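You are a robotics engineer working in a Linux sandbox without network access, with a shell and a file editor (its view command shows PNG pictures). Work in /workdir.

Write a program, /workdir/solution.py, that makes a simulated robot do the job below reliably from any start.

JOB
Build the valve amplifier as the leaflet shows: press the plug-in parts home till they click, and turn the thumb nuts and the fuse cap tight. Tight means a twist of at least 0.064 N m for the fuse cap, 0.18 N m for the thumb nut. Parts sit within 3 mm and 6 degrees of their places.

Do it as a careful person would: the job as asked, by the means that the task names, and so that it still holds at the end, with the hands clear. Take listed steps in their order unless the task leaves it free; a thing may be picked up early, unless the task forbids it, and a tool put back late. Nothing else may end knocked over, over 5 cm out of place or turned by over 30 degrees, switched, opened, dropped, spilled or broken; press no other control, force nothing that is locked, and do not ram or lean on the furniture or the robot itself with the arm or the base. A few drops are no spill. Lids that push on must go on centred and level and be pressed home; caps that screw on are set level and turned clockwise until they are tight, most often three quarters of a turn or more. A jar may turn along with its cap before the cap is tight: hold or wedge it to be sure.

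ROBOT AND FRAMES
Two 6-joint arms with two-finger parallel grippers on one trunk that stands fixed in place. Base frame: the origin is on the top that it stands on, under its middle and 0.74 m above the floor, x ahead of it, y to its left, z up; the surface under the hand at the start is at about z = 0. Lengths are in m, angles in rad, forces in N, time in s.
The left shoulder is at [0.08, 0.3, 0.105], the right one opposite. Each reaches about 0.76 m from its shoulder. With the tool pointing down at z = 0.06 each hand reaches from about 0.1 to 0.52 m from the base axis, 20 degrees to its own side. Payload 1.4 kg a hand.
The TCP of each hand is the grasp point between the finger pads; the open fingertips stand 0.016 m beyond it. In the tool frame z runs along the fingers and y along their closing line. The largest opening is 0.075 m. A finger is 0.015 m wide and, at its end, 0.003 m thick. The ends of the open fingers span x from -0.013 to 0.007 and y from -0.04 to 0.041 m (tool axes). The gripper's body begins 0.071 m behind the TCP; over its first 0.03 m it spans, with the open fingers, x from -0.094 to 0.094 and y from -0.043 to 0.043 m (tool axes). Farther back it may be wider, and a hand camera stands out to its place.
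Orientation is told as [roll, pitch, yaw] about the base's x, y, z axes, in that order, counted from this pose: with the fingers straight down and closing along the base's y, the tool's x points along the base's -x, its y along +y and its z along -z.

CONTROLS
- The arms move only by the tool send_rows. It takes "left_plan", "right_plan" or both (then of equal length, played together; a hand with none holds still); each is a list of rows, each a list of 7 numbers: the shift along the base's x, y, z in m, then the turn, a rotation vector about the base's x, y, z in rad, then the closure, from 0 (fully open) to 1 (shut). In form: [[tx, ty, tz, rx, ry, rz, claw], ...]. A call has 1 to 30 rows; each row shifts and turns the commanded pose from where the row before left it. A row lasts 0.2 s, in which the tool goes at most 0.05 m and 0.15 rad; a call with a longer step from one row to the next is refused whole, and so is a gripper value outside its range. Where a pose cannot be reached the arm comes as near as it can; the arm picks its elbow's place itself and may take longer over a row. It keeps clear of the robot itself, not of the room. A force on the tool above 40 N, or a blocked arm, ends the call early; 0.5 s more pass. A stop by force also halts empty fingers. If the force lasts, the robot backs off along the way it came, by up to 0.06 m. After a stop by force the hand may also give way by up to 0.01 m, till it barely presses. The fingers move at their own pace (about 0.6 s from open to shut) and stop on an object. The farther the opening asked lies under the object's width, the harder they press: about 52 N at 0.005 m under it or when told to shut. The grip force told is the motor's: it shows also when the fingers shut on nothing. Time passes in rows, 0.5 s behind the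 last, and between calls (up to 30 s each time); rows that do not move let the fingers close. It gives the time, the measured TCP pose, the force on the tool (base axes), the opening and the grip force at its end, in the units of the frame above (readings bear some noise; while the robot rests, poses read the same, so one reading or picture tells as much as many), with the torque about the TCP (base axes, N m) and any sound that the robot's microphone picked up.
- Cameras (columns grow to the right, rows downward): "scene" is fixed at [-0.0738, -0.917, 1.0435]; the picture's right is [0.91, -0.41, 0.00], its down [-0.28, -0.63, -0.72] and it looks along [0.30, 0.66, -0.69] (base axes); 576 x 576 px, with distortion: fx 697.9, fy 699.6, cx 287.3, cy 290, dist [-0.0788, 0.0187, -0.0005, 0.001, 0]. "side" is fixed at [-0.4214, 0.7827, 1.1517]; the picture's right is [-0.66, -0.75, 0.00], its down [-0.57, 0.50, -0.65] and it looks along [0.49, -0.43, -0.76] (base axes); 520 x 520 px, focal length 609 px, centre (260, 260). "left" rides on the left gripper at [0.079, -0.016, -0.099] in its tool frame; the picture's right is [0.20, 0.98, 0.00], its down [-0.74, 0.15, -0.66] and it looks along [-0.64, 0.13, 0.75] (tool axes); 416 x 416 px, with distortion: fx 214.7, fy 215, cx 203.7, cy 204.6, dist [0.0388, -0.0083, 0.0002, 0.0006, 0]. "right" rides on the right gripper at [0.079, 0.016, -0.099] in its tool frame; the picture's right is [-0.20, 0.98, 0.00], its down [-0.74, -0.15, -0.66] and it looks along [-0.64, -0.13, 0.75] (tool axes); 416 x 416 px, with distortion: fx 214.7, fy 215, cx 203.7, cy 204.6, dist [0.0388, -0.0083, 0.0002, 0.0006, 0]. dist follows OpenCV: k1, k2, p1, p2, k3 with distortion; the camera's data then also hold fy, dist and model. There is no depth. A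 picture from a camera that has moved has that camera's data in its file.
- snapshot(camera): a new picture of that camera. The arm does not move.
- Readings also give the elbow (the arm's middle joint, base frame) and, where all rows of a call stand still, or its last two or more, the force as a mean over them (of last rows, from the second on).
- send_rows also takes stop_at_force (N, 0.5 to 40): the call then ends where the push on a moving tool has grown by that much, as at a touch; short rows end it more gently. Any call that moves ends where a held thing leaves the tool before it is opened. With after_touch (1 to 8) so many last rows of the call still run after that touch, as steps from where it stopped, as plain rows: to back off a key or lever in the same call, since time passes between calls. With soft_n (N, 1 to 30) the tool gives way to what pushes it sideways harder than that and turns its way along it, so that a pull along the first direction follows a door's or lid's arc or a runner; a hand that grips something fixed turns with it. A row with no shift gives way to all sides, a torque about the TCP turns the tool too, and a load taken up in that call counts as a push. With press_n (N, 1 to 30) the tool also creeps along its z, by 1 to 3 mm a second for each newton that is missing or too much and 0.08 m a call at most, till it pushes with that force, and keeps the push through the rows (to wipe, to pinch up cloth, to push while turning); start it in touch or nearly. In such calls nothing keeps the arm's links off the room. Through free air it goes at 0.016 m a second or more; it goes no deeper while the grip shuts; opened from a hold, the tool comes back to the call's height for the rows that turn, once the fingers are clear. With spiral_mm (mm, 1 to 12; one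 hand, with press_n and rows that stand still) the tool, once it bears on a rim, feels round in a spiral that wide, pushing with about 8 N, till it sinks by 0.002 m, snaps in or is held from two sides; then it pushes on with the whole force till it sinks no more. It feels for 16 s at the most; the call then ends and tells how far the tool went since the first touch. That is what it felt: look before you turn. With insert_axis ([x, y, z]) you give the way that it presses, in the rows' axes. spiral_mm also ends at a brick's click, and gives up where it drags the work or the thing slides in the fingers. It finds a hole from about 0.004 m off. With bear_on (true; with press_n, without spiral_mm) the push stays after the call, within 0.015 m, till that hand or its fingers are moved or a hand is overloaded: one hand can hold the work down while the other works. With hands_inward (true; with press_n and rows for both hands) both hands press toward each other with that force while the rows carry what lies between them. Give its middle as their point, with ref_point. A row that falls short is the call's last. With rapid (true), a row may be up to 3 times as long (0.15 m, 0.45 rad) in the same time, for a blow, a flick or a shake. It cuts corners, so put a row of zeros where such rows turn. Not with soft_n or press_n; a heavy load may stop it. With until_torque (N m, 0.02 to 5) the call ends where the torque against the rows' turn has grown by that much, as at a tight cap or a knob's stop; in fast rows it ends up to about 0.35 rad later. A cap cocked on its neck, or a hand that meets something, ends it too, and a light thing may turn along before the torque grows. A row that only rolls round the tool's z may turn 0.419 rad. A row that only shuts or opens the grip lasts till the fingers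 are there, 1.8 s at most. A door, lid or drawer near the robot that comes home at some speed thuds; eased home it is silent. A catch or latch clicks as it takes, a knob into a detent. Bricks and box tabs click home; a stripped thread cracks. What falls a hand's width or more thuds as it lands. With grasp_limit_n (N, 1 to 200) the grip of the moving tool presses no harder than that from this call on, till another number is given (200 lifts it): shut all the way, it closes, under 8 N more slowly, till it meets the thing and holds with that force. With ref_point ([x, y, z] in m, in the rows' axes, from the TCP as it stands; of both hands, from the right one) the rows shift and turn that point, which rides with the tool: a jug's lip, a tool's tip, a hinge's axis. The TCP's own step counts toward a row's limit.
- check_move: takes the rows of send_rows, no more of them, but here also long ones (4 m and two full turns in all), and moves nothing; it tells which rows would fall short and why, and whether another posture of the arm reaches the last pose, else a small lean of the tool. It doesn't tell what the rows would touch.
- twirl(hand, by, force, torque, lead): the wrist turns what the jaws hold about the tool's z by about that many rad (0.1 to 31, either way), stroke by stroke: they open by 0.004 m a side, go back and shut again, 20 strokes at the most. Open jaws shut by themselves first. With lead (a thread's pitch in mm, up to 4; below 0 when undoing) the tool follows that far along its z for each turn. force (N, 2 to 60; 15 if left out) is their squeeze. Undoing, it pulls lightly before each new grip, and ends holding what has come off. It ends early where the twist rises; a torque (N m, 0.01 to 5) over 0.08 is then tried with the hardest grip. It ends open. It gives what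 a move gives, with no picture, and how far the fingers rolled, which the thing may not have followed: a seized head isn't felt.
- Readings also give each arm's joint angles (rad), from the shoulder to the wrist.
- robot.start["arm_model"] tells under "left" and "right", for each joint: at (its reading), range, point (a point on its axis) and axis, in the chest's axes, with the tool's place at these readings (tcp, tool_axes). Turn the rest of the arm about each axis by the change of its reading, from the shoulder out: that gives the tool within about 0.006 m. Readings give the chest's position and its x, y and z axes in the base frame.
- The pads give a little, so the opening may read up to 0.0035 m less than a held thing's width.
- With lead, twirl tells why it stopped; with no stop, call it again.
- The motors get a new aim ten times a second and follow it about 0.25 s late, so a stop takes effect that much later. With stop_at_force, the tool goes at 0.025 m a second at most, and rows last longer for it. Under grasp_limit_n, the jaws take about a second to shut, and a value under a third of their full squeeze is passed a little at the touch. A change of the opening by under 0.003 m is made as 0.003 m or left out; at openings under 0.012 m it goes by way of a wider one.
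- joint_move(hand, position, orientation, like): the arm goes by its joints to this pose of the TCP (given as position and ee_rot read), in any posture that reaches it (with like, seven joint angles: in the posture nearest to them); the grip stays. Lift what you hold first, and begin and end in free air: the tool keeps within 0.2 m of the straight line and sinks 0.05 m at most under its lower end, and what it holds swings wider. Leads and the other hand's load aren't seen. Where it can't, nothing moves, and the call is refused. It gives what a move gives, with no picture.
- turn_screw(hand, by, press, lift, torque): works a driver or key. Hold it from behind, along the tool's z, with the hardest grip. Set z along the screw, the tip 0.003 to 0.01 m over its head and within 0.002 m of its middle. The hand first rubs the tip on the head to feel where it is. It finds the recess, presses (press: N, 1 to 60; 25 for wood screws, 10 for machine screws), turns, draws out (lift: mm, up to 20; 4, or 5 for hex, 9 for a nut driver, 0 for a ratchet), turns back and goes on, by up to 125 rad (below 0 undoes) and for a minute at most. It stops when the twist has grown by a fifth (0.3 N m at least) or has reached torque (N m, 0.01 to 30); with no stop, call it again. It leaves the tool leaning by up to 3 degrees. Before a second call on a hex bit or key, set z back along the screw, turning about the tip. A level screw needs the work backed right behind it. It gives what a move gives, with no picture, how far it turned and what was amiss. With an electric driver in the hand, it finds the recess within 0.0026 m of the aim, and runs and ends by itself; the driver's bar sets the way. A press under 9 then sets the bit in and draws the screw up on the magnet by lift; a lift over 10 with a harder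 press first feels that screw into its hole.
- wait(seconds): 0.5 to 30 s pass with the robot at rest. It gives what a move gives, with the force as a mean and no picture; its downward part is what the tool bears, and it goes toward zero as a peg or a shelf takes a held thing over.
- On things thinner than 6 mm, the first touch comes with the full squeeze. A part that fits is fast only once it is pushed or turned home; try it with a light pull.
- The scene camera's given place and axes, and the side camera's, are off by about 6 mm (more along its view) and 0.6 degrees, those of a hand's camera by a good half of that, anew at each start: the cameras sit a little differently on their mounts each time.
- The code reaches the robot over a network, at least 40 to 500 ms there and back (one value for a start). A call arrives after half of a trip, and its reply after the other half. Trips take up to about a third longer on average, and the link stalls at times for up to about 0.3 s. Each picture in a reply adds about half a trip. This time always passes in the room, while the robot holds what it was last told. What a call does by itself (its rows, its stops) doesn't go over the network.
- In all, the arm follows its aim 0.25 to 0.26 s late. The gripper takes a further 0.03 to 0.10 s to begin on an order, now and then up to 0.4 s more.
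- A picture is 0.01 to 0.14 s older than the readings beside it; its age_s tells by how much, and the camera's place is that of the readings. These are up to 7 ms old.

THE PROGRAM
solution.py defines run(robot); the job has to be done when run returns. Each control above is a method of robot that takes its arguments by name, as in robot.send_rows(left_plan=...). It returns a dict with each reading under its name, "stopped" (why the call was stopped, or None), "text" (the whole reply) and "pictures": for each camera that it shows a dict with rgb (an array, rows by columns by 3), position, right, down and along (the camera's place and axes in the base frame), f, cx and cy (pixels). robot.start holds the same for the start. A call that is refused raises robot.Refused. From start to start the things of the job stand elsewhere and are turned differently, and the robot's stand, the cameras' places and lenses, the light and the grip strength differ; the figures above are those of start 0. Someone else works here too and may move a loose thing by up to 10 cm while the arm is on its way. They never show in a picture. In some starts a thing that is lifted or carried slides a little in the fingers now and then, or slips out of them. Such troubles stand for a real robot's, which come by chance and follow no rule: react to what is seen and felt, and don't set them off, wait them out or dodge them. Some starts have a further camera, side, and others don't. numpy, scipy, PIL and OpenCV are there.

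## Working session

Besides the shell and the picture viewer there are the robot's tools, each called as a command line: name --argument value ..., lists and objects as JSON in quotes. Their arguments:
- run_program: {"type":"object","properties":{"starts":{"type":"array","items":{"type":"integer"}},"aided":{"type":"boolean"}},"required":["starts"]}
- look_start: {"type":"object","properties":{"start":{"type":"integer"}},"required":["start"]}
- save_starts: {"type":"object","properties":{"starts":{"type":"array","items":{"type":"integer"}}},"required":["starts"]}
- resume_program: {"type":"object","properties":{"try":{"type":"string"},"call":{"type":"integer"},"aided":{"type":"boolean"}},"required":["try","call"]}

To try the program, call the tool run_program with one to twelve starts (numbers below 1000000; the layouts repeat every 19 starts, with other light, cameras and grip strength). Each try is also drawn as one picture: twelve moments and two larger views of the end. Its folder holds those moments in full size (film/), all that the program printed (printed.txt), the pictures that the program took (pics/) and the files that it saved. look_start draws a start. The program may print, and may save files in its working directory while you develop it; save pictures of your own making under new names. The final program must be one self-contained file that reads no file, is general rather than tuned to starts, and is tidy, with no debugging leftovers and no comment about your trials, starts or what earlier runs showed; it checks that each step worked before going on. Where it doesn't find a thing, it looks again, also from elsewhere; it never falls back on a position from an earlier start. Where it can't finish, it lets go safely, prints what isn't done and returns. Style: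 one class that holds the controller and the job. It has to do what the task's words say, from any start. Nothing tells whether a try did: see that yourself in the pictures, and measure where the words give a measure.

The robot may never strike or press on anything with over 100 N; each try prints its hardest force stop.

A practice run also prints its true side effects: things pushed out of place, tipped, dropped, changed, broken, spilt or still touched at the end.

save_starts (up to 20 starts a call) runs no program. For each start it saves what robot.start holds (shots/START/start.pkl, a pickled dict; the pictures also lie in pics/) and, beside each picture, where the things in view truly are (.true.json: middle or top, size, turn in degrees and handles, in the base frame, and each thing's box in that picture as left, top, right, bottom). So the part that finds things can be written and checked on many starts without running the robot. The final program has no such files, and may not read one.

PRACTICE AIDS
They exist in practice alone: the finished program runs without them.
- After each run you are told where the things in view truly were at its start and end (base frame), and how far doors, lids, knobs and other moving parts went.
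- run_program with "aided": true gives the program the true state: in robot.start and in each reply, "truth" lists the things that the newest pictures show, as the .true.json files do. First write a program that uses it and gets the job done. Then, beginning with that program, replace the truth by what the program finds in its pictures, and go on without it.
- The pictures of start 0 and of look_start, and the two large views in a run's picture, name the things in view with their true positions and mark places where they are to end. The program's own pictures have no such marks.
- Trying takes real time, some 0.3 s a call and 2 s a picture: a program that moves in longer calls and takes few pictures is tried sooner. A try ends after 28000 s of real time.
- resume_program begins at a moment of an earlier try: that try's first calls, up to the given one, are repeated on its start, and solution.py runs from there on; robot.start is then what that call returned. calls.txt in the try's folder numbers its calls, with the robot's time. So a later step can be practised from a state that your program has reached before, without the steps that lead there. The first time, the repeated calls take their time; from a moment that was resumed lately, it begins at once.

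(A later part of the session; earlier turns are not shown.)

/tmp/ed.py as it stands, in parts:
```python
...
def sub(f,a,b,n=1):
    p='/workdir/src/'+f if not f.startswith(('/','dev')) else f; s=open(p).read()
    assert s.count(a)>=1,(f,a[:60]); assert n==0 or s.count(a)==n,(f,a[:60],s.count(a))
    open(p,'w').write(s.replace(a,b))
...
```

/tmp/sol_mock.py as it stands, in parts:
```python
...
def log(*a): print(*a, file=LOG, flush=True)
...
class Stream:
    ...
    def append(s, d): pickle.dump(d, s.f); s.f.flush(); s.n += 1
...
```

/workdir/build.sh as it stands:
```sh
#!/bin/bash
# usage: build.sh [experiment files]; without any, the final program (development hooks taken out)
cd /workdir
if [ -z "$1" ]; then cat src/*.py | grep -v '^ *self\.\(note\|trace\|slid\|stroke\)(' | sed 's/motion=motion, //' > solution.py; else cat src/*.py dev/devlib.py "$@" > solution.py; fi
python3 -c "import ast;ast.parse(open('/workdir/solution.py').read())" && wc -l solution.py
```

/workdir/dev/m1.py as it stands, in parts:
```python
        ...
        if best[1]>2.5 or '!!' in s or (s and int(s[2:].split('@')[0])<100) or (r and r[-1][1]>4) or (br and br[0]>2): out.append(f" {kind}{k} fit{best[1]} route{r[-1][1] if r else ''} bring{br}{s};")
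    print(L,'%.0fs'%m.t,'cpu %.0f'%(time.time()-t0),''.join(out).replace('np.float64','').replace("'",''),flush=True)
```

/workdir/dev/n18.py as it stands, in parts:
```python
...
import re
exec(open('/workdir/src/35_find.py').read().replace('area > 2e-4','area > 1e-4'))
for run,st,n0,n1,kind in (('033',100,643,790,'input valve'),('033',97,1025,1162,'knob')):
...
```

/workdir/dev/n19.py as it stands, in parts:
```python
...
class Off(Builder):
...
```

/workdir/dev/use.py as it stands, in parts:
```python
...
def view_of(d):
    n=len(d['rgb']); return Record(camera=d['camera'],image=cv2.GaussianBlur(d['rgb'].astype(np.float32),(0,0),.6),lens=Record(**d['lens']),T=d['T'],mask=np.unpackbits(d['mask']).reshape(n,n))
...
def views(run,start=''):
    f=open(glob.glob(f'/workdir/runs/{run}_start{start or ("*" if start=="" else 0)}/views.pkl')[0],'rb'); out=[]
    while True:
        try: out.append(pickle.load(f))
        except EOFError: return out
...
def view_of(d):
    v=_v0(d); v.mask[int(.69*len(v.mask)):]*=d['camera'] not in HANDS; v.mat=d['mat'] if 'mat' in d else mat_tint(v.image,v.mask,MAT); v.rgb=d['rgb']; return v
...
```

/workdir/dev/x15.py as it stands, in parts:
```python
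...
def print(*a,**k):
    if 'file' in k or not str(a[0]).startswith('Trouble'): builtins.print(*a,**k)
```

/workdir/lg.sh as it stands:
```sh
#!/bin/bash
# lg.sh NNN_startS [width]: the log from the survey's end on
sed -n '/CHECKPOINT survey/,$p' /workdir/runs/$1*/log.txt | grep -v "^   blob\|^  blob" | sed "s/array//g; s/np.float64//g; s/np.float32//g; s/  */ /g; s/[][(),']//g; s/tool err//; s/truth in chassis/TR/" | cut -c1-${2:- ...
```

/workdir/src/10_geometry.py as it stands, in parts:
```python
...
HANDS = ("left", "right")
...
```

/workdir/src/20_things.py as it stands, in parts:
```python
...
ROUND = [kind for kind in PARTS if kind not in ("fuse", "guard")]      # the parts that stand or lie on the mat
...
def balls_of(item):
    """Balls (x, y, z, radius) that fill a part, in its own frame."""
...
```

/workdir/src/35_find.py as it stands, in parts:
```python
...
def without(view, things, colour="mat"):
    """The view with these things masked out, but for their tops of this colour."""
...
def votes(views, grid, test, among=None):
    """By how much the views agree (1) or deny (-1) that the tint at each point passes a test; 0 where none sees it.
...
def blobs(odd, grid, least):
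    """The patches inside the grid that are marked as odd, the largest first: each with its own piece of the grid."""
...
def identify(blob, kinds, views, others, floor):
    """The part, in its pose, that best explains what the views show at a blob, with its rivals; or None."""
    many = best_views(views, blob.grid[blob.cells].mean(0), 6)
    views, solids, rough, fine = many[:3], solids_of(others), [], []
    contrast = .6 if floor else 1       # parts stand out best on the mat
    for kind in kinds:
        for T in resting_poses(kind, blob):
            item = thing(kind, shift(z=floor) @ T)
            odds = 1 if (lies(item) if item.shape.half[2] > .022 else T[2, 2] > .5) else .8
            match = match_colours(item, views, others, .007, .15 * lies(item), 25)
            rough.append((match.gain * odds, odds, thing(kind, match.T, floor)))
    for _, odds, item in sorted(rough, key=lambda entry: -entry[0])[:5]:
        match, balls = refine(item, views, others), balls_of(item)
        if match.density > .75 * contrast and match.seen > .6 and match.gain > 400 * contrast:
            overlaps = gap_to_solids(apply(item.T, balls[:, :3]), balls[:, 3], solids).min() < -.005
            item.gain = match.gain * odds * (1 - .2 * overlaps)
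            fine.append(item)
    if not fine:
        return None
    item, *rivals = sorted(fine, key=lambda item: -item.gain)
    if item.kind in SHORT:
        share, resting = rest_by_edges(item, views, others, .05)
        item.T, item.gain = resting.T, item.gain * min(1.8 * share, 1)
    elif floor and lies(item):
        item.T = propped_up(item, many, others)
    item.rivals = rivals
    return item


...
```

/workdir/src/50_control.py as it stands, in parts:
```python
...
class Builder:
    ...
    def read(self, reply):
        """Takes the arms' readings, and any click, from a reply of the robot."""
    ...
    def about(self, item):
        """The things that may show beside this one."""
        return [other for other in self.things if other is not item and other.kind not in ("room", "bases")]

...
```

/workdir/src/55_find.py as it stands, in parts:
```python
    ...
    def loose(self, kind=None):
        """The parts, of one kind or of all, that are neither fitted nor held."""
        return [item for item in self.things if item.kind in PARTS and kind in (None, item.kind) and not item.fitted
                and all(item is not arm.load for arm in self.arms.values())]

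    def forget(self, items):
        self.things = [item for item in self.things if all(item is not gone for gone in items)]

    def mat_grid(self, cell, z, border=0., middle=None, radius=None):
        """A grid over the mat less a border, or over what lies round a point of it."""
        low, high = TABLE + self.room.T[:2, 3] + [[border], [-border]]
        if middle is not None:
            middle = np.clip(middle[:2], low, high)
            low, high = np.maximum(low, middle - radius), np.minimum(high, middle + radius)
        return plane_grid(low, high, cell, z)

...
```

```bash
cd /workdir && cat dev/use.py | cut -c1-220; cat dev/n20.py | cut -c1-220; cat dev/n11.py | cut -c1-200; grep -n "blob \[25[0-9]\|blob \[26[0-9]" runs/036_start129/log.txt | cut -c1-100
```

```text
import sys,time,pickle,json,glob
exec(''.join(open(f).read() for f in sorted(glob.glob('/workdir/src/*.py'))))
np.set_printoptions(precision=1, suppress=True, linewidth=200)
def mm(T): return (np.asarray(T)[:3, 3] * 1e3).round(1)
def tw(T): d = to_twist(T); return np.r_[d[:3] / DEG, d[3:] * 1e3].round(1)
def dev(run): return pickle.load(open(glob.glob(f'/workdir/runs/{run}*/dev.pkl')[0],'rb'))
def view_of(d):
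    n=len(d['rgb']); return Record(camera=d['camera'],image=cv2.GaussianBlur(d['rgb'].astype(np.float32),(0,0),.6),lens=Record(**d['lens']),T=d['T'],mask=np.unpackbits(d['mask']).reshape(n,n))
def things_of(d): return [thing(k,T) for k,T in d['things']]
def sheet(ims,cols=4,name='/workdir/v/b.png'):
    ims=list(ims); cols=min(cols,len(ims))
    while len(ims)%cols: ims.append(ims[0]*0)
    cv2.imwrite(name,np.vstack([np.hstack(ims[i:i+cols]) for i in range(0,len(ims),cols)])[...,::-1])
def lab(im,t):
    im=np.ascontiguousarray(im); cv2.putText(im,str(t),(4,16),0,.5,(255,255,0),1); return im
def crop(d,at,half=50,size=400,things=(),gam=.8,text=None):
    """zoom on a world point, with the things' edges"""
    v=view_of(d); c=project(v.lens,apply(inverse(v.T),at)) if len(at)==3 else np.array(at,float); k=size/2/half
    M=np.array([[k,0,size/2-k*c[0]],[0,k,size/2-k*c[1]]]); im=cv2.warpAffine((255*(d['rgb']/255.)**gam).astype(np.uint8),M,(size,size),flags=cv2.INTER_CUBIC)
    for t in things:
        e=expected_edges(v,t,[o for o in things if o is not t])
        if e:
            for p in e.pixels@M[:,:2].T+M[:,2]: cv2.circle(im,(int(round(p[0])),int(round(p[1]))),1,(0,255,0),-1)
    return lab(im,text if text is not None else f"{d['n']} {d['tag']}")

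def views(run,start=''):
    f=open(glob.glob(f'/workdir/runs/{run}_start{start or ("*" if start=="" else 0)}/views.pkl')[0],'rb'); out=[]
    while True:
        try: out.append(pickle.load(f))
        except EOFError: return out
_v0=view_of
def view_of(d):
    v=_v0(d); v.mask[int(.69*len(v.mask)):]*=d['camera'] not in HANDS; v.mat=d['mat'] if 'mat' in d else mat_tint(v.image,v.mask,MAT); v.rgb=d['rgb']; return v
exec(open('/workdir/dev/xlib.py').read().split('def truth_of')[0]); 
def truth_parts(ch,start):
    b=Record(chassis=ch); P=truth_things(b,start%19)
    for t in P:
        if abs(t.T[2,2])<.5:
            c=centre(t); ax=t.T[:3,2]
            if 'valve' in t.kind: ax=-t.T[:3,1]
            if t.kind=='capacitor': ax=-ax
            t.T=along(ax,c,Z)@shift(*-t.shape.middle)
    return P
# the first survey, done anew offline, against what was noted then; and the close views of short parts
__name__='x'; exec(open('/workdir/dev/n19.py').read())
for name in sys.argv[1:]:
    run,st=name.split('_'); V=views(run,st); n=[k for k,d in enumerate(V) if d['tag']=='transformer'][0]; D=[d for d in V[:n] if d['tag']=='survey' and d['camera'] in HANDS]
    b=Off(D[0]); b.forget(b.loose()+[t for t in b.things if t.kind=='cradle']); W=[view_of(d) for d in D]; t0=time.time(); b.find_furniture(W); b.take_stock(W,b.mat_grid(.002,.01,.03))
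    old=things_of(V[n]); diff=[]
    for t in b.loose():
        o=min(old,key=lambda o:np.linalg.norm(centre(o)-centre(t)))
        if o.kind!=t.kind or np.linalg.norm(centre(o)-centre(t))>.006 or abs(abs(o.T[:3,2]@t.T[:3,2])-1)>.1 or (t.kind in SHORT and t.T[2,2]<.9): diff.append((t.kind,o.kind,(centre(t)*1e3).round(),round(t.T[2,2]),int(t.g
    sw=[]; cnt=0
    for k,d in enumerate(V[n:-1],n):
        h=d['camera']
        if h in HANDS and d['tag'] in SHORT and not d['arms'][h]['load'] and V[k+1]['arms'][h]['load']==d['tag']:
            th=[t for t in things_of(d) if t.kind not in('room','bases')]; it=min([t for t in th if t.kind==d['tag']],key=lambda t:np.linalg.norm(centre(t)-d['arms'][h]['tool'][:3,3])); oth=[t for t in th if t is not it]
            v=view_of(d); refine(it,[v],oth); it.T=fit_edges(it,[v],oth,pose(None,centre(it)),[0,0,.1*lies(it),.004,.004,.0005],(8,5,3,2)).T; T=true_rest(it,v,oth); cnt+=1
            if angle_between(T[:3,2],it.T[:3,2])>.4: sw.append((it.kind,d['n'],round(it.T[2,2]),round(T[2,2])))
    print(name,'%.0fs'%(time.time()-t0),*b.out,{k:b.surplus(k) for k in PARTS if b.surplus(k)},diff,'picks',cnt,sw,flush=True)
exec(open('/workdir/dev/use.py').read())
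run,st,at,half=sys.argv[1],int(sys.argv[2]),np.array(eval(sys.argv[3]))*MM,float(sys.argv[4])*MM
ns=eval(sys.argv[5]); cnt=int(sys.argv[6]) if len(sys.argv)>6 else 8
V=[d for d in views(run,st) if ns[0]<=d['n']<=ns[1]]; ims=[]
for d in V:
    v=view_of(d)
    if seen_at(v,at[None])[1][0]:
        z=apply(inverse(v.T),at)[2]
        if z<.33: ims.append(crop(d,at,half*215/z,250,text='%d z%.0f'%(d['n'],z*1e3)))
print(len(ims)); sheet([ims[int(k)] for k in np.unique(np.linspace(0,len(ims)-1,cnt).round())])
208:  blob [258.1  37.4] 1875 None
213:  blob [258.2  38.3] 1852 None
220:  blob [257.3  39.9] 1784 None
234:  blob [258.5  41.4] 1788 None
275:  blob [258.5  44.4] 1416 None
287:  blob [258.3  44.8] 1432 None
306:  blob [259.7  45.1] 1468 ('capacitor', 1227, 0)
```

```bash
cd /workdir && python3 dev/n11.py 036 129 "(258,40,17)" 70 "(734,1190)" 12; cat dev/n19.py | head -20 | cut -c1-250
```

```text
38
exec(open('/workdir/dev/use.py').read())
import re
class Off(Builder):
    def __init__(s,d):
        s.things=things_of(d); s.arms={}; s.chassis=[t for t in s.things if t.kind=='chassis'][0]; s.room=[t for t in s.things if t.kind=='room'][0]; s.out=[]
        for t in s.things: t.fitted=t.kind in PARTS and t.T[2,3]>.045 and t.kind!='guard'
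    def note(s,a,b,f):
        if a!='blob': s.out.append('%s %s %s'%(a,b,'%.2f/%d'%(f.share,f.count) if hasattr(f,'share') else f))
def err(b,D,kind):
    t=[t for d in D for t in d['truth'] or [] if kind in t['name']]; c=[d['truth'][0] for d in D if d['truth'] and 'chassis' in d['truth'][0]['name']]
    g=b.loose(kind)
    if not(t and c and g): return None
    P=apply(b.chassis.T@inverse(planar(*c[-1]['centre'][:2],c[-1]['yaw']*DEG)),t[-1]['centre']); return (apply(inverse(g[0].T),P)-g[0].shape.middle)*1e3,t[-1]['tilt'],round(math.acos(min(g[0].T[2,2],1))/DEG)
if __name__=='__main__':
  for st in (96,97,99,104):
    V=views('033',st); L=open(f'/workdir/runs/033_start{st}/log.txt').read(); n=[k for k,d in enumerate(V) if d['tag']=='transformer'][0]
    sets=[]
    m=re.search(r'DROPPED guard[^\n]*\nTROUBLE n (\d+)',L)
    if m:
        S=[d for d in V if d['n']>int(m[1])]; k=[i for i,d in enumerate(S) if d['tag']!='survey'][0]; sets.append(('drop',S[:k]))
```

View /workdir/v/b.png

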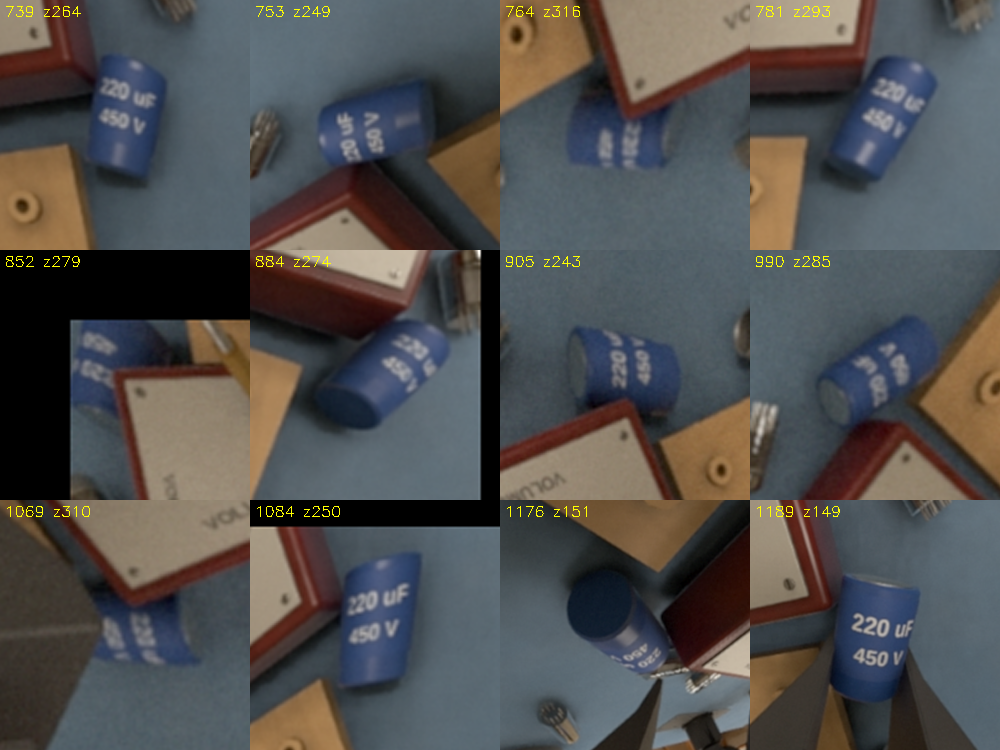

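```bash
cd /workdir && cat > dev/n30.py <<'E'
__name__='x'; exec(open('/workdir/dev/n19.py').read())
V=views('036',129); L=open('/workdir/runs/036_start129/log.txt').read()
_r=refine
for lo,hi in ((734,775),(775,830),(962,1010),(962,1060),(1109,1170)):
    D=[d for d in V if lo<d['n']<=hi and d['camera'] in HANDS]; W=[view_of(d) for d in D]; b=Off(D[-1]); b.forget(b.loose('capacitor')); at=np.array([.258,.04,.01])
    grid=b.mat_grid(.002,.01,.03,at,.07); odd=votes([without(v,b.about(None)) for v in W],grid,unlike_mat)
    out=[]
    def refine(item,*a,**k):
        m=_r(item,*a,**k); out.append((item.kind,round(m.density,2),round(m.seen,2),int(m.gain),round(item.T[2,2]))); return m
    for blob in blobs(odd>.4,grid,2e-4)[:1]:
        it=identify(blob,ROUND,W,b.about(None),0.); print(lo,hi,len(W),int(blob.area*1e6),it and it.kind,str(out[:5]).replace('np.float64',''))
E
python3 dev/n30.py
```

```text
734 775 17 2024 None [('capacitor', (0.69), (1.0), 1395, 0), ('capacitor', (0.57), (1.0), 1158, 0), ('capacitor', (0.39), (1.0), 711, 1), ('capacitor', (0.31), (1.0), 566, -1), ('rectifier', (-0.45), (1.0), -557, -1)]
775 830 27 1816 None [('capacitor', (0.57), (1.0), 1145, 0), ('capacitor', (0.42), (1.0), 836, 0), ('capacitor', (0.33), (1.0), 573, -1), ('capacitor', (0.28), (1.0), 490, 1), ('input valve', (-0.5), (1.0), -232, 1)]
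962 1010 23 1416 None [('capacitor', (0.7), (1.0), 1403, 0), ('capacitor', (0.54), (1.0), 1087, 0), ('capacitor', (0.17), (1.0), 302, -1), ('capacitor', (0.15), (1.0), 279, 1), ('input valve', (-0.68), (1.0), -381, -1)]
962 1060 47 1520 None [('capacitor', (0.7), (1.0), 1403, 0), ('capacitor', (0.54), (1.0), 1087, 0), ('capacitor', (0.14), (1.0), 247, 1), ('capacitor', (0.14), (1.0), 256, -1), ('input valve', (-0.71), (1.0), -378, 1)]
1109 1170 28 1468 capacitor [('capacitor', (0.78), (1.0), 1227, 0), ('capacitor', (0.61), (1.0), 958, 0), ('capacitor', (0.56), (1.0), 802, -1), ('capacitor', (0.57), (1.0), 793, 1), ('output valve', (-0.94), (1.0), -424, -1)]
```

```bash
cd /workdir && for x in "124 172" "123 694" "128 1075" "134 594" "132 958" "126 302" "128 892" "127 1041"; do set -- $x; echo "== $1"; ./lg.sh 036_start$1 150 | grep -B7 -A4 "^TROUBLE n $2 " | grep -v "^ *stroke\|CHECKPOINT"; done
```

```text
== 124
2.0N -4.1 0.7 -10.7lower n 168 mid  2.1 -2.5 65.2 TR None F -2.8 -8.4 30.7 M 550. 67. 48. w 55.9 
felt True n 168 mid  2.1 -2.5 65.2 TR None F -2.8 -8.4 30.7 M 550. 67. 48. w 55.9 
===== nut 0 t 306.3
 fits nut {left: 0 0.9 right: 5 2.9}
 route nut left 0.9
 TEXT n 172 send_rows stopped in row 4 left hand: the held thing left the tool; the commanded pose is now the measured one
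TROUBLE n 172 the left arm was stopped: stopped in row 4 left hand: the held thing left the tool; the commanded pose is now the measured one do_step d
===== nut 0 t 336.1
 fits nut {left: 0 0.9 right: 5 2.9}
 route nut left 0.9
 locate nut 3.02 1.0
== 123
 route capacitor None inf
 relay capacitor left 0.3
 locate capacitor 0.83 1.0
 pick fit capacitor -0. 0. -1.6 1. -0.2 -0.2 0.31 195
 in hand capacitor  0.1 0.5 0.2 -0.3 0.4 0.5 0.29 136
 spot capacitor 0.6 5 0
 TEXT n 694 send_rows stopped in row 1 left hand: the held thing left the tool; the commanded pose is now the measured one
TROUBLE n 694 the capacitor does not get down to the mat do_step do_step fetch relay set_down
===== capacitor 1 t 1299.8
 fits capacitor {left: 0 0.6 right: 0 inf}
 route capacitor right 0.6
 ends capacitor 1.5722917696032992
== 128
press 18 n 1067 mid -1. -0.8 83.8 TR None F  3. -1.1 16.6 M  0. 17. -2. w 25.3 heard: snap
===== guard 0 t 1956.1
 fits guard {left: 0 inf right: 14 1.5}
 route guard None inf
 relay guard right 3.7
 pick fit guard  0. 0. 0.1 -0.8 2.5 -0.2 0.71 328
TROUBLE n 1075 the right hand missed the guard do_step do_step fetch relay pick_up close_on
 guard 0.78 level 0.69 askew 0.69  0. -0. -0.2 2. 0.1 9.8 0.69 2066
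 cradle 2 0.30  0. -0. -0.6 -0.5 0.2 -0.  0.62 327
SURVEY {}
===== guard 0 t 2072.0
== 134
 fits capacitor {left: 0 0.6 right: 5 3.5}
 route capacitor left 4.2
 ends capacitor 1.273149342192662
 route capacitor left 4.2
 locate capacitor 0.78 1.0
 pick fit capacitor  0. -0. 8.8 -0. 2.8 -0.1 0.58 106
 in hand capacitor -0.1 -0.2 -0.3 -1.1 0.8 -1.6 0.63 54
TROUBLE n 594 the hands cannot meet to pass on the capacitor do_step do_step fetch hand_over plan_meeting
 spot capacitor 0.0 5 0
===== capacitor 0 t 1399.5
 fits capacitor {left: 0 0.6 right: 5 3.5}
 route capacitor right 0.6
== 132
 fits output valve {left: 1 0.7 right: 6 3.9}
 route output valve left 4.3
 ends output valve 2.1265243545094674
 route output valve left 4.3
 locate output valve 1.98 1.0
 pick fit output valve -0. 0. -0.1 -0.6 -2.8 -0.  0.67 108
TROUBLE n 958 the hands cannot meet to pass on the output valve do_step do_step fetch hand_over plan_meeting
 spot output valve 0.0 3 0
===== output valve 1 t 2035.5
 fits output valve {left: 1 0.7 right: 6 3.9}
 route output valve left 4.3
== 126
===== nut 1 t 622.1
 fits nut {left: 3 1.9 right: 0 inf}
 route nut left 1.9
 locate nut 3.06 1.0
 pick fit nut  0. 0. -0. -1. -0.3 -0.  0.77 100
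 TEXT n 301 send_rows stopped in row 4 left hand: the held thing left the tool; the commanded pose is now the measured one
TROUBLE n 302 the nut slipped out of the left hand do_step do_step fetch pick_up check_load
===== nut 1 t 668.0
 fits nut {left: 3 1.9 right: 0 inf}
 route nut left 1.9
 locate nut 2.78 1.0
== 128
 fits output valve {left: 6 3.2 right: 1 0.8}
 route output valve left 1.2
 ends output valve 0.6372890614240376
 route output valve left 1.2
 locate output valve 1.95 1.0
 pick fit output valve -0. -0. 0. -2.5 3.9 -0.1 0.56 108
TROUBLE n 892 something is in the way of the left hand do_step do_step fetch pick_up close_in
===== output valve 1 t 1686.7
 fits output valve {left: 6 3.2 right: 1 0.8}
 route output valve left 5.2
 ends output valve 0.992209022074398
== 127
 route can None inf
 ends can 0.24184275
 ends can 0.9707673
 route can None inf
 relay can right 0.6
 locate can 1.07 0.92
 pick fit can -0. -0. -2.4 -3.5 3.3 0.1 0.31 163
TROUBLE n 1041 something is in the way of the right hand do_step do_step fetch relay pick_up close_in
===== can 1 t 2241.0
 fits can {left: 6 4.1 right: 1 0.9}
 route can None inf
 ends can 0.42803603
```

```bash
cd /workdir && ./lg.sh 036_start124 260 | awk '/===== transformer 1/{f=1} /===== nut 0/{f=0} f' | grep -v "CHECKPOINT"; sed -n 160,174p runs/036_start124/calls_log.txt | cut -c1-200; cat dev/n22.py | cut -c1-250; python3 dev/n22.py 036 124 160 173 | cut -c1-220
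```

```text
===== transformer 1 t 253.0
 fits transformer {left: 3 1.8 right: 0 inf}
 route transformer left 2.7
 locate transformer 2.04 1.0
 pick fit transformer -0. 0. -0. 0.3 0.4 1.6 0.81 108
 in hand transformer -0.3 -2. -0.2 0.7 0. -2.6 0.83 150
 bring transformer 1.6
 sight left -0. -0.1 0. 0.5 -0.2 -1.9 0.75 252
 in hand transformer -0.4 0.1 -0.2 1.9 0.2 -2.9 0.74 167
 sight left  0. 0.1 0.1 0.4 -0.8 -0.6 0.70 243
 in hand transformer -0.3 0.2 -0.1 2. 0.2 -2.9 0.76 167
set down n 158 mid  0.2 -2.3 121.4 TR None F  3.6 0.3 -2.5 M  9. 6. -5. w 55.7 
2.0N -4.1 0.7 -10.7lower n 168 mid  2.1 -2.5 65.2 TR None F -2.8 -8.4 30.7 M 550. 67. 48. w 55.9 
felt True n 168 mid  2.1 -2.5 65.2 TR None F -2.8 -8.4 30.7 M 550. 67. 48. w 55.9 
160 t=292.0 send_rows {'left_plan': 2} None []
161 t=293.0 send_rows {'left_plan': 2} None []
162 t=294.8 send_rows {'left_plan': 6} None []
163 t=297.0 send_rows {'left_plan': 8} None []
164 t=297.9 send_rows {'left_plan': 2} None []
165 t=298.9 send_rows {'left_plan': 2} None []
166 t=299.9 send_rows {'left_plan': 2} None []
167 t=300.9 send_rows {'left_plan': 2} None []
168 t=301.8 send_rows {'left_plan': 2} None []
169 t=303.2 send_rows {'left_plan': 4} None []
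170 t=305.1 send_rows {'left_plan': 1} None []
171 t=306.3 send_rows {'left_plan': 3} None []
172 t=308.5 send_rows {'left_plan': 16} stopped in row 4 (left hand): the held thing left the tool; the commanded pose is now the measured one ['stopped in row 4 (left hand): the held thing left the t
173 t=310.0 wait {'seconds': 1} None []
174 t=316.7 send_rows {'left_plan': 30} None []
exec(open('/workdir/dev/use.py').read())
run,st,n0,n1=sys.argv[1],int(sys.argv[2]),int(sys.argv[3]),int(sys.argv[4])
L=dev(f'{run}_start{st}')['lags']
for l in L:
    if n0<=l['n']<=n1:
        R=pose(None,ROOT[l['hand']]); a,b=link_frames(R,l['m0'])[6],link_frames(R,l['m1'])[6]
        print(l['n'],l['hand'][0],'to',mm(b),'moved',mm(b)-mm(a),'err q',np.round(l['err']*1e3),'F',l['F'],'q',np.round(l['m1']*100),l['kw'])
160 l to [492.  164.4  83.6] moved [ 0.   0.  -1.4] err q [ 0.  7. -7.  3. -3. -2.] F [-8.6  3.8 15.3] q [  -7.   52.  146.  103.  -40. -186.] {'pace': 0.15, 'rest': 1, 'touch': True}
161 l to [492.2 164.7  83. ] moved [ 0.2  0.3 -0.6] err q [-0.  8. -2. -3. -4. -6.] F [-6.4  1.4 16.8] q [  -7.   53.  146.  103.  -40. -186.] {'pace': 0.15, 'rest': 1, 'touch': True}
162 l to [492.9 167.2  72.4] moved [  0.7   2.5 -10.6] err q [  4.   7. -10.  34.  20. -16.] F [-6.9 -2.3  7.8] q [  -8.   54.  146.  102.  -34. -185.] {'pace': 0.2, 'rest': 1, 'touch': True}
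163 l to [493.5 168.   71. ] moved [ 0.6  0.8 -1.4] err q [ 11.  16.  -2.   1. -56.  -2.] F [-10.3  -9.   21.6] q [  -8.   53.  147.  100.  -35. -184.] {'pace': 0.15, 'rest': 1, 'touch': True}
164 l to [492.8 168.1  70.2] moved [-0.7  0.1 -0.8] err q [ 11.  17.   0.  -4. -56.  -3.] F [ -2.1 -10.1  25.2] q [  -8.   53.  148.  100.  -35. -184.] {'pace': 0.15, 'rest': 1, 'touch': True}
165 l to [492.2 168.   68.7] moved [-0.6 -0.1 -1.5] err q [ 11.  17.   4. -12. -56.  -3.] F [-5.2 -9.  27. ] q [  -8.   54.  148.  100.  -35. -184.] {'pace': 0.15, 'rest': 1, 'touch': True}
166 l to [491.8 167.8  66.1] moved [-0.4 -0.2 -2.6] err q [ 11.  17.   1. -10. -53.  -5.] F [-4.6 -8.3 28.2] q [  -8.   54.  149.   99.  -35. -184.] {'pace': 0.15, 'rest': 1, 'touch': True}
167 l to [491.5 167.9  64.4] moved [-0.3  0.1 -1.7] err q [ 11.  16.   5. -16. -54.  -6.] F [-4.1 -8.5 28.3] q [  -8.   54.  149.   99.  -35. -184.] {'pace': 0.15, 'rest': 1, 'touch': True}
168 l to [491.4 167.8  63.5] moved [-0.1 -0.1 -0.9] err q [ 11.  19.   3. -14. -53.  -9.] F [-2.8 -8.4 30.7] q [  -8.   54.  149.   98.  -35. -183.] {'pace': 0.15, 'rest': 1, 'touch': True}
169 l to [492.5 166.3  70.6] moved [ 1.1 -1.5  7.1] err q [ 1. 15.  1.  3. -1. -1.] F [ 3.5 -1.  20.8] q [  -8.   52.  149.   98.  -35. -183.] {'pace': 0.3}
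171 l to [496.5 161.4 109.3] moved [ 1.5 -5.  36.5] err q [  2. -19. -20.  43.  35.  -3.] F [ 1.3 -0.6 -2.8] q [  -8.   52.  136.  111.  -39. -183.] {}
172 l to [483.2 120.  124. ] moved [-13.3 -41.4  14.7] err q [-752.  103.  -39.  116.  319.  396.] F [-0.4  0.2 -0.6] q [ -20.   50.  131.  113.  -32. -178.] {'rest': 2}
```

```bash
cd /workdir && cat > /tmp/e3.py <<'E'
exec(open('/workdir/dev/ed.py').read())
sub('35_find.py','''    contrast = .6 if floor else 1       # parts stand out best on the mat
''','')
sub('35_find.py','''        match, balls = refine(item, views, others), balls_of(item)
''','''        match, balls = refine(item, views, others), balls_of(item)
        contrast = .6 if floor or item.kind == "capacitor" else 1       # a support or lettering spoils the match
''')
E
python3 /tmp/e3.py; python3 dev/n30.py | cut -c1-60; export OMP_NUM_THREADS=1 OPENBLAS_NUM_THREADS=1; (timeout 500 python3 dev/n20.py $(for s in $(seq 123 128); do echo 036_$s; done) > /tmp/a1 2>&1 & timeout 500 python3 dev/n20.py $(for s in $(seq 129 134); do echo 036_$s; done) > /tmp/a2 2>&1; wait); cat /tmp/a1 /tmp/a2 | sed 's/guard.*cradle [^ ]* [^ ]* [^ ]*//' | cut -c1-200
```

```text
734 775 17 2024 capacitor [('capacitor', (0.69), (1.0), 1395
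775 830 27 1816 capacitor [('capacitor', (0.57), (1.0), 1145
962 1010 23 1416 capacitor [('capacitor', (0.7), (1.0), 1403
962 1060 47 1520 capacitor [('capacitor', (0.7), (1.0), 1403
1109 1170 28 1468 capacitor [('capacitor', (0.78), (1.0), 12
036_123 15s  {} [] picks 11 []
036_124 15s  {} [] picks 9 []
036_125 19s  {} [] picks 9 []
036_126 16s  {} [] picks 12 []
036_127 15s  {} [] picks 10 []
036_128 15s  {} [] picks 11 []
036_129 17s  {} [] picks 10 []
036_130 16s  {} [] picks 9 []
036_131 18s  {} [] picks 12 []
036_132 16s  {} [] picks 13 [('nut', 332, 1, -1)]
036_133 15s  {} [] picks 10 []
036_134 14s  {} [] picks 10 []
```

```bash
cd /workdir && python3 - <<'E'
import re
for s in range(123,135):
    L=open(f'runs/036_start{s}/log.txt').read(); out=[]; clicks=0
    for blk in L.split('===== ')[1:]:
        name=blk.split(' t ')[0]
        st=re.findall(r'stroke (\d+) done (\w+).*?M \[([^\]]*)\]',blk)
        if st: out.append('%s:%d°/%s'%(name.replace('fuse ','').replace(' ',''),sum(int(a) for a,_,_ in st),','.join('%d'%float(m.split()[2]) for _,d,m in st[-2:])))
    C=open(f'runs/036_start{s}/calls_log.txt').read()
    print(s,' '.join(out),'snaps',len(re.findall('heard: .*snap',C)),'other',set(re.findall(r"heard: ([^'\n]*)",C))-{'snap'})
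E
grep -m3 "torque grew" runs/036_start123/calls_log.txt | cut -c1-330; head -c 600 runs/036_start123/calls.txt; ls runs/036_start123/pics | tail -3
```

```text
123 nut0:2205°/-31,-29 nut1:2245°/-32,-13 cap0:1085°/20,-17 nut2:2185°/-20,-35 nut3:2185°/-26,-28 snaps 11 other set()
124 nut0:2205°/-33,-29 nut1:2190°/-37,-13 cap0:1090°/-17,-20 nut2:2220°/-31,-18 nut3:2180°/-27,-34 snaps 11 other set()
125 nut0:2190°/-29,-6 nut1:2205°/-30,-10 cap0:1125°/-18,-19 nut2:2185°/-27,-25 nut3:2350°/-27,-30 snaps 11 other set()
126 nut0:2195°/-37,-30 nut1:2235°/-40,-11 cap0:1090°/-21,-9 nut2:2225°/-26,-29 nut3:2190°/-32,-42 snaps 11 other set()
127 nut0:2205°/-24,-39 nut1:2195°/-29,-5 cap0:1115°/-15,-20 nut2:2185°/-21,-29 nut3:2200°/-22,-26 snaps 11 other set()
128 nut0:2315°/-25,-21 nut1:2320°/-29,-16 cap0:1115°/-16,-17 nut2:2190°/-24,-20 nut3:2205°/-35,-35 snaps 11 other set()
129 nut0:2190°/-32,-11 nut1:2205°/38,-24 cap0:1095°/-21,-21 nut2:2195°/-25,-18 nut3:2230°/-27,-10 snaps 11 other set()
130 nut0:2190°/-33,-14 nut1:2175°/-27,-36 cap0:1095°/-16,-21 nut2:2185°/-25,-26 nut3:2195°/-29,-32 snaps 11 other set()
131 nut0:2470°/-29,-34 nut1:2215°/-23,-21 cap0:1110°/-18,-4 nut2:2220°/-18,-18 nut3:2185°/-26,-24 snaps 11 other set()
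132 nut0:2190°/-24,-22 nut1:2210°/-26,-17 cap0:1095°/-17,-16 nut2:2200°/-21,-26 nut3:2200°/-22,-26 snaps 11 other set()
133 nut0:2190°/-6,-21 nut1:2200°/-25,-25 cap0:1080°/-2,-19 nut2:2195°/-33,-11 nut3:2190°/-29,-32 snaps 11 other set()
134 nut0:2325°/-24,-22 nut1:2215°/-5,-20 cap0:1135°/-19,-24 nut2:2180°/-5,-21 nut3:2215°/-29,-13 snaps 11 other set()
307 t=584.5 send_rows {'left_plan': 12, 'until_torque': 0.25} stopped in row 7 (left hand): the torque grew by the amount asked; the commanded pose is now the measured one ['stopped in row 7 (left hand): the torque grew by the amount asked; the commanded pose is now the measured one']
313 t=594.1 send_rows {'left_plan': 15, 'until_torque': 0.25} stopped in row 4 (left hand): the torque grew by the amount asked; the commanded pose is now the measured one ['stopped in row 4 (left hand): the torque grew by the amount asked; the commanded pose is now the measured one']
424 t=839.2 send_rows {'left_plan': 15, 'until_torque': 0.25} stopped in row 12 (left hand): the torque grew by the amount asked; the commanded pose is now the measured one ['stopped in row 12 (left hand): the torque grew by the amount asked; the commanded pose is now the measured one']
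1 2.2 s send_rows
2 4.5 s send_rows
3 4.6 s snapshot
4 9.2 s send_rows
5 9.2 s snapshot
6 14.9 s send_rows
7 14.9 s snapshot
8 22.0 s send_rows
9 23.0 s send_rows
10 23.0 s snapshot
11 27.2 s send_rows
12 27.3 s snapshot
13 32.1 s send_rows
14 32.1 s snapshot
15 36.1 s send_rows
16 36.2 s snapshot
17 42.0 s send_rows
18 42.0 s snapshot
19 45.2 s send_rows
20 45.3 s snapshot
21 47.6 s send_rows
22 47.7 s snapshot
23 50.5 s send_rows
24 50.5 s snapshot
25 53.0 s send_rows
26 57.1 s send_rows
27 57.1 s snapshot
28 62.6 s send_rows
29 62.6 s snapshot
30 68.3 s send_rows
31 68.4 s snapshot
32 72.8 973_right.png
975_right.json
975_right.png
```

```bash
cd /workdir && grep -c "other way up" runs/036_*/log.txt | tr '\n' ' '; ./lg.sh 036_start132 150 | awk '/===== nut 1/{f=1} /===== fuse 0/{f=0} f' | grep -v "^ *stroke\|CHECKPOINT" | head -30; ./build.sh && cp -r src /tmp/src_037 && grep -n "self.note\|self.trace\|motion=\|self.slid\|self.stroke\|open(\|print(" solution.py; awk 'length>120' solution.py | wc -l; python3 -c "
import importlib.util as u
s=u.spec_from_file_location('s','/workdir/solution.py'); m=u.module_from_spec(s); s.loader.exec_module(m); print(m.STEPS)"; grep -n '#' solution.py | grep -v -- '-----' | sed 's/.*#/#/' | cut -c1-130
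```

```text
runs/036_start123/log.txt:0 runs/036_start124/log.txt:0 runs/036_start125/log.txt:0 runs/036_start126/log.txt:1 runs/036_start127/log.txt:0 runs/036_start128/log.txt:0 runs/036_start129/log.txt:0 runs/036_start130/log.txt:0 runs/036_start131/log.txt:0 runs/036_start132/log.txt:0 runs/036_start133/log.txt:0 runs/036_start134/log.txt:0 ===== nut 1 t 698.8
 fits nut {left: 0 1.1 right: 0 inf}
 route nut left 1.8
 locate nut 3.37 0.27
 pick fit nut  0. 0. 0. -0.2 -1.8 -0.  0.88 40
 route nut left 1.8
 locate nut 3.32 0.27
 pick fit nut  0. -0. 0. -0. -1.2 -0.  0.90 31
 in hand nut -0. -0.2 0. -0.8 -0. -0.4 0.80 55
 bring nut 1.1
 sight left  0.3 -0.3 0.3 -0.5 0.7 0.5 0.62 315
 in hand nut -0. -0.2 0. -0.8 0. -0.6 0.89 65
 sight left  0.2 0.2 -0. 0.8 0.6 0.3 0.63 304
 in hand nut -0.1 -0.3 0. -0.7 0.2 -0.7 0.82 65
set down n 352 mid  1.2 0.7 112.6 TR None F -6.3 1.5 11.6 M 15. -3. 8. w 24.4 
2.0N 1.8 -0.4 -0.32.0N 1.3 1.5 -4.2lower n 356 mid  -1. -1.2 107.1 TR None F  3.9 -2. 10.  M 13. 14. 0. w 24.4 
felt True n 356 mid  -1. -1.2 107.1 TR None F  3.9 -2. 10.  M 13. 14. 0. w 24.4 
 sight left  0.4 0.3 -0.3 -0.1 1.4 0.7 0.71 381
2391 solution.py
2172:                if self.slide_down(hand, place) < level - 2.5 * MM or self.is_down(hand):
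2197:            self.slide_down(hand, place)
2369:                print(f"Trouble: {trouble}.")
2382:            print("Not done:", ", ".join(f"{kind} {number + 1}" for kind, number in steps))
2387:                print(f"Trouble: {trouble}.")
0
[('transformer', 0), ('transformer', 1), ('nut', 0), ('nut', 1), ('fuse', 0), ('fuse cap', 0), ('rectifier', 0), ('capacitor', 0), ('capacitor', 1), ('input valve', 0), ('input valve', 1), ('output valve', 0), ('output valve', 1), ('can', 0), ('can', 1), ('guard', 0), ('nut', 2), ('nut', 3), ('knob', 0), ('knob', 1)]
# the tool, fingers down, at no roll, pitch or yaw
# seen from the last joint
# how far a part is lifted straight off what it lies on
# Joints: base turn, shoulder, elbow, wrist pitch, wrist swing, roll.
# The robot is modelled as balls: rows of x, y, z and radius, written in mm.
# z, from x, to x, thickness
# link, then a ball in its frame
# of the ends or the top, and of the sides
# their heights, and what they are seen against
# the height at which the guard lies on it
# about its middle
# shunned by the arms
# the parts that stand or lie on the mat
# those that stand
# the guard's nuts come before the knobs
# a support or lettering spoils the match
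# how far each joint moves the hand at most, per radian
# the cameras in the tools' frames
# What differs between an arm and its readings: the root's pose, the joints' zeros, the camera's seat, and sag.
# turn, x, y
# of a camera's pose, beyond the model
# how far each joint trails its command
# N m per radian
# the part in each place
# the part that the hands are at
# grasps that have failed
# where the idle arm waits
# Till the leaflet is found, the arms shun all of the table's far side.
# One view leaves the distance open: share what it has found between the part's place and the arm's height.
# it was the arm that gave
```

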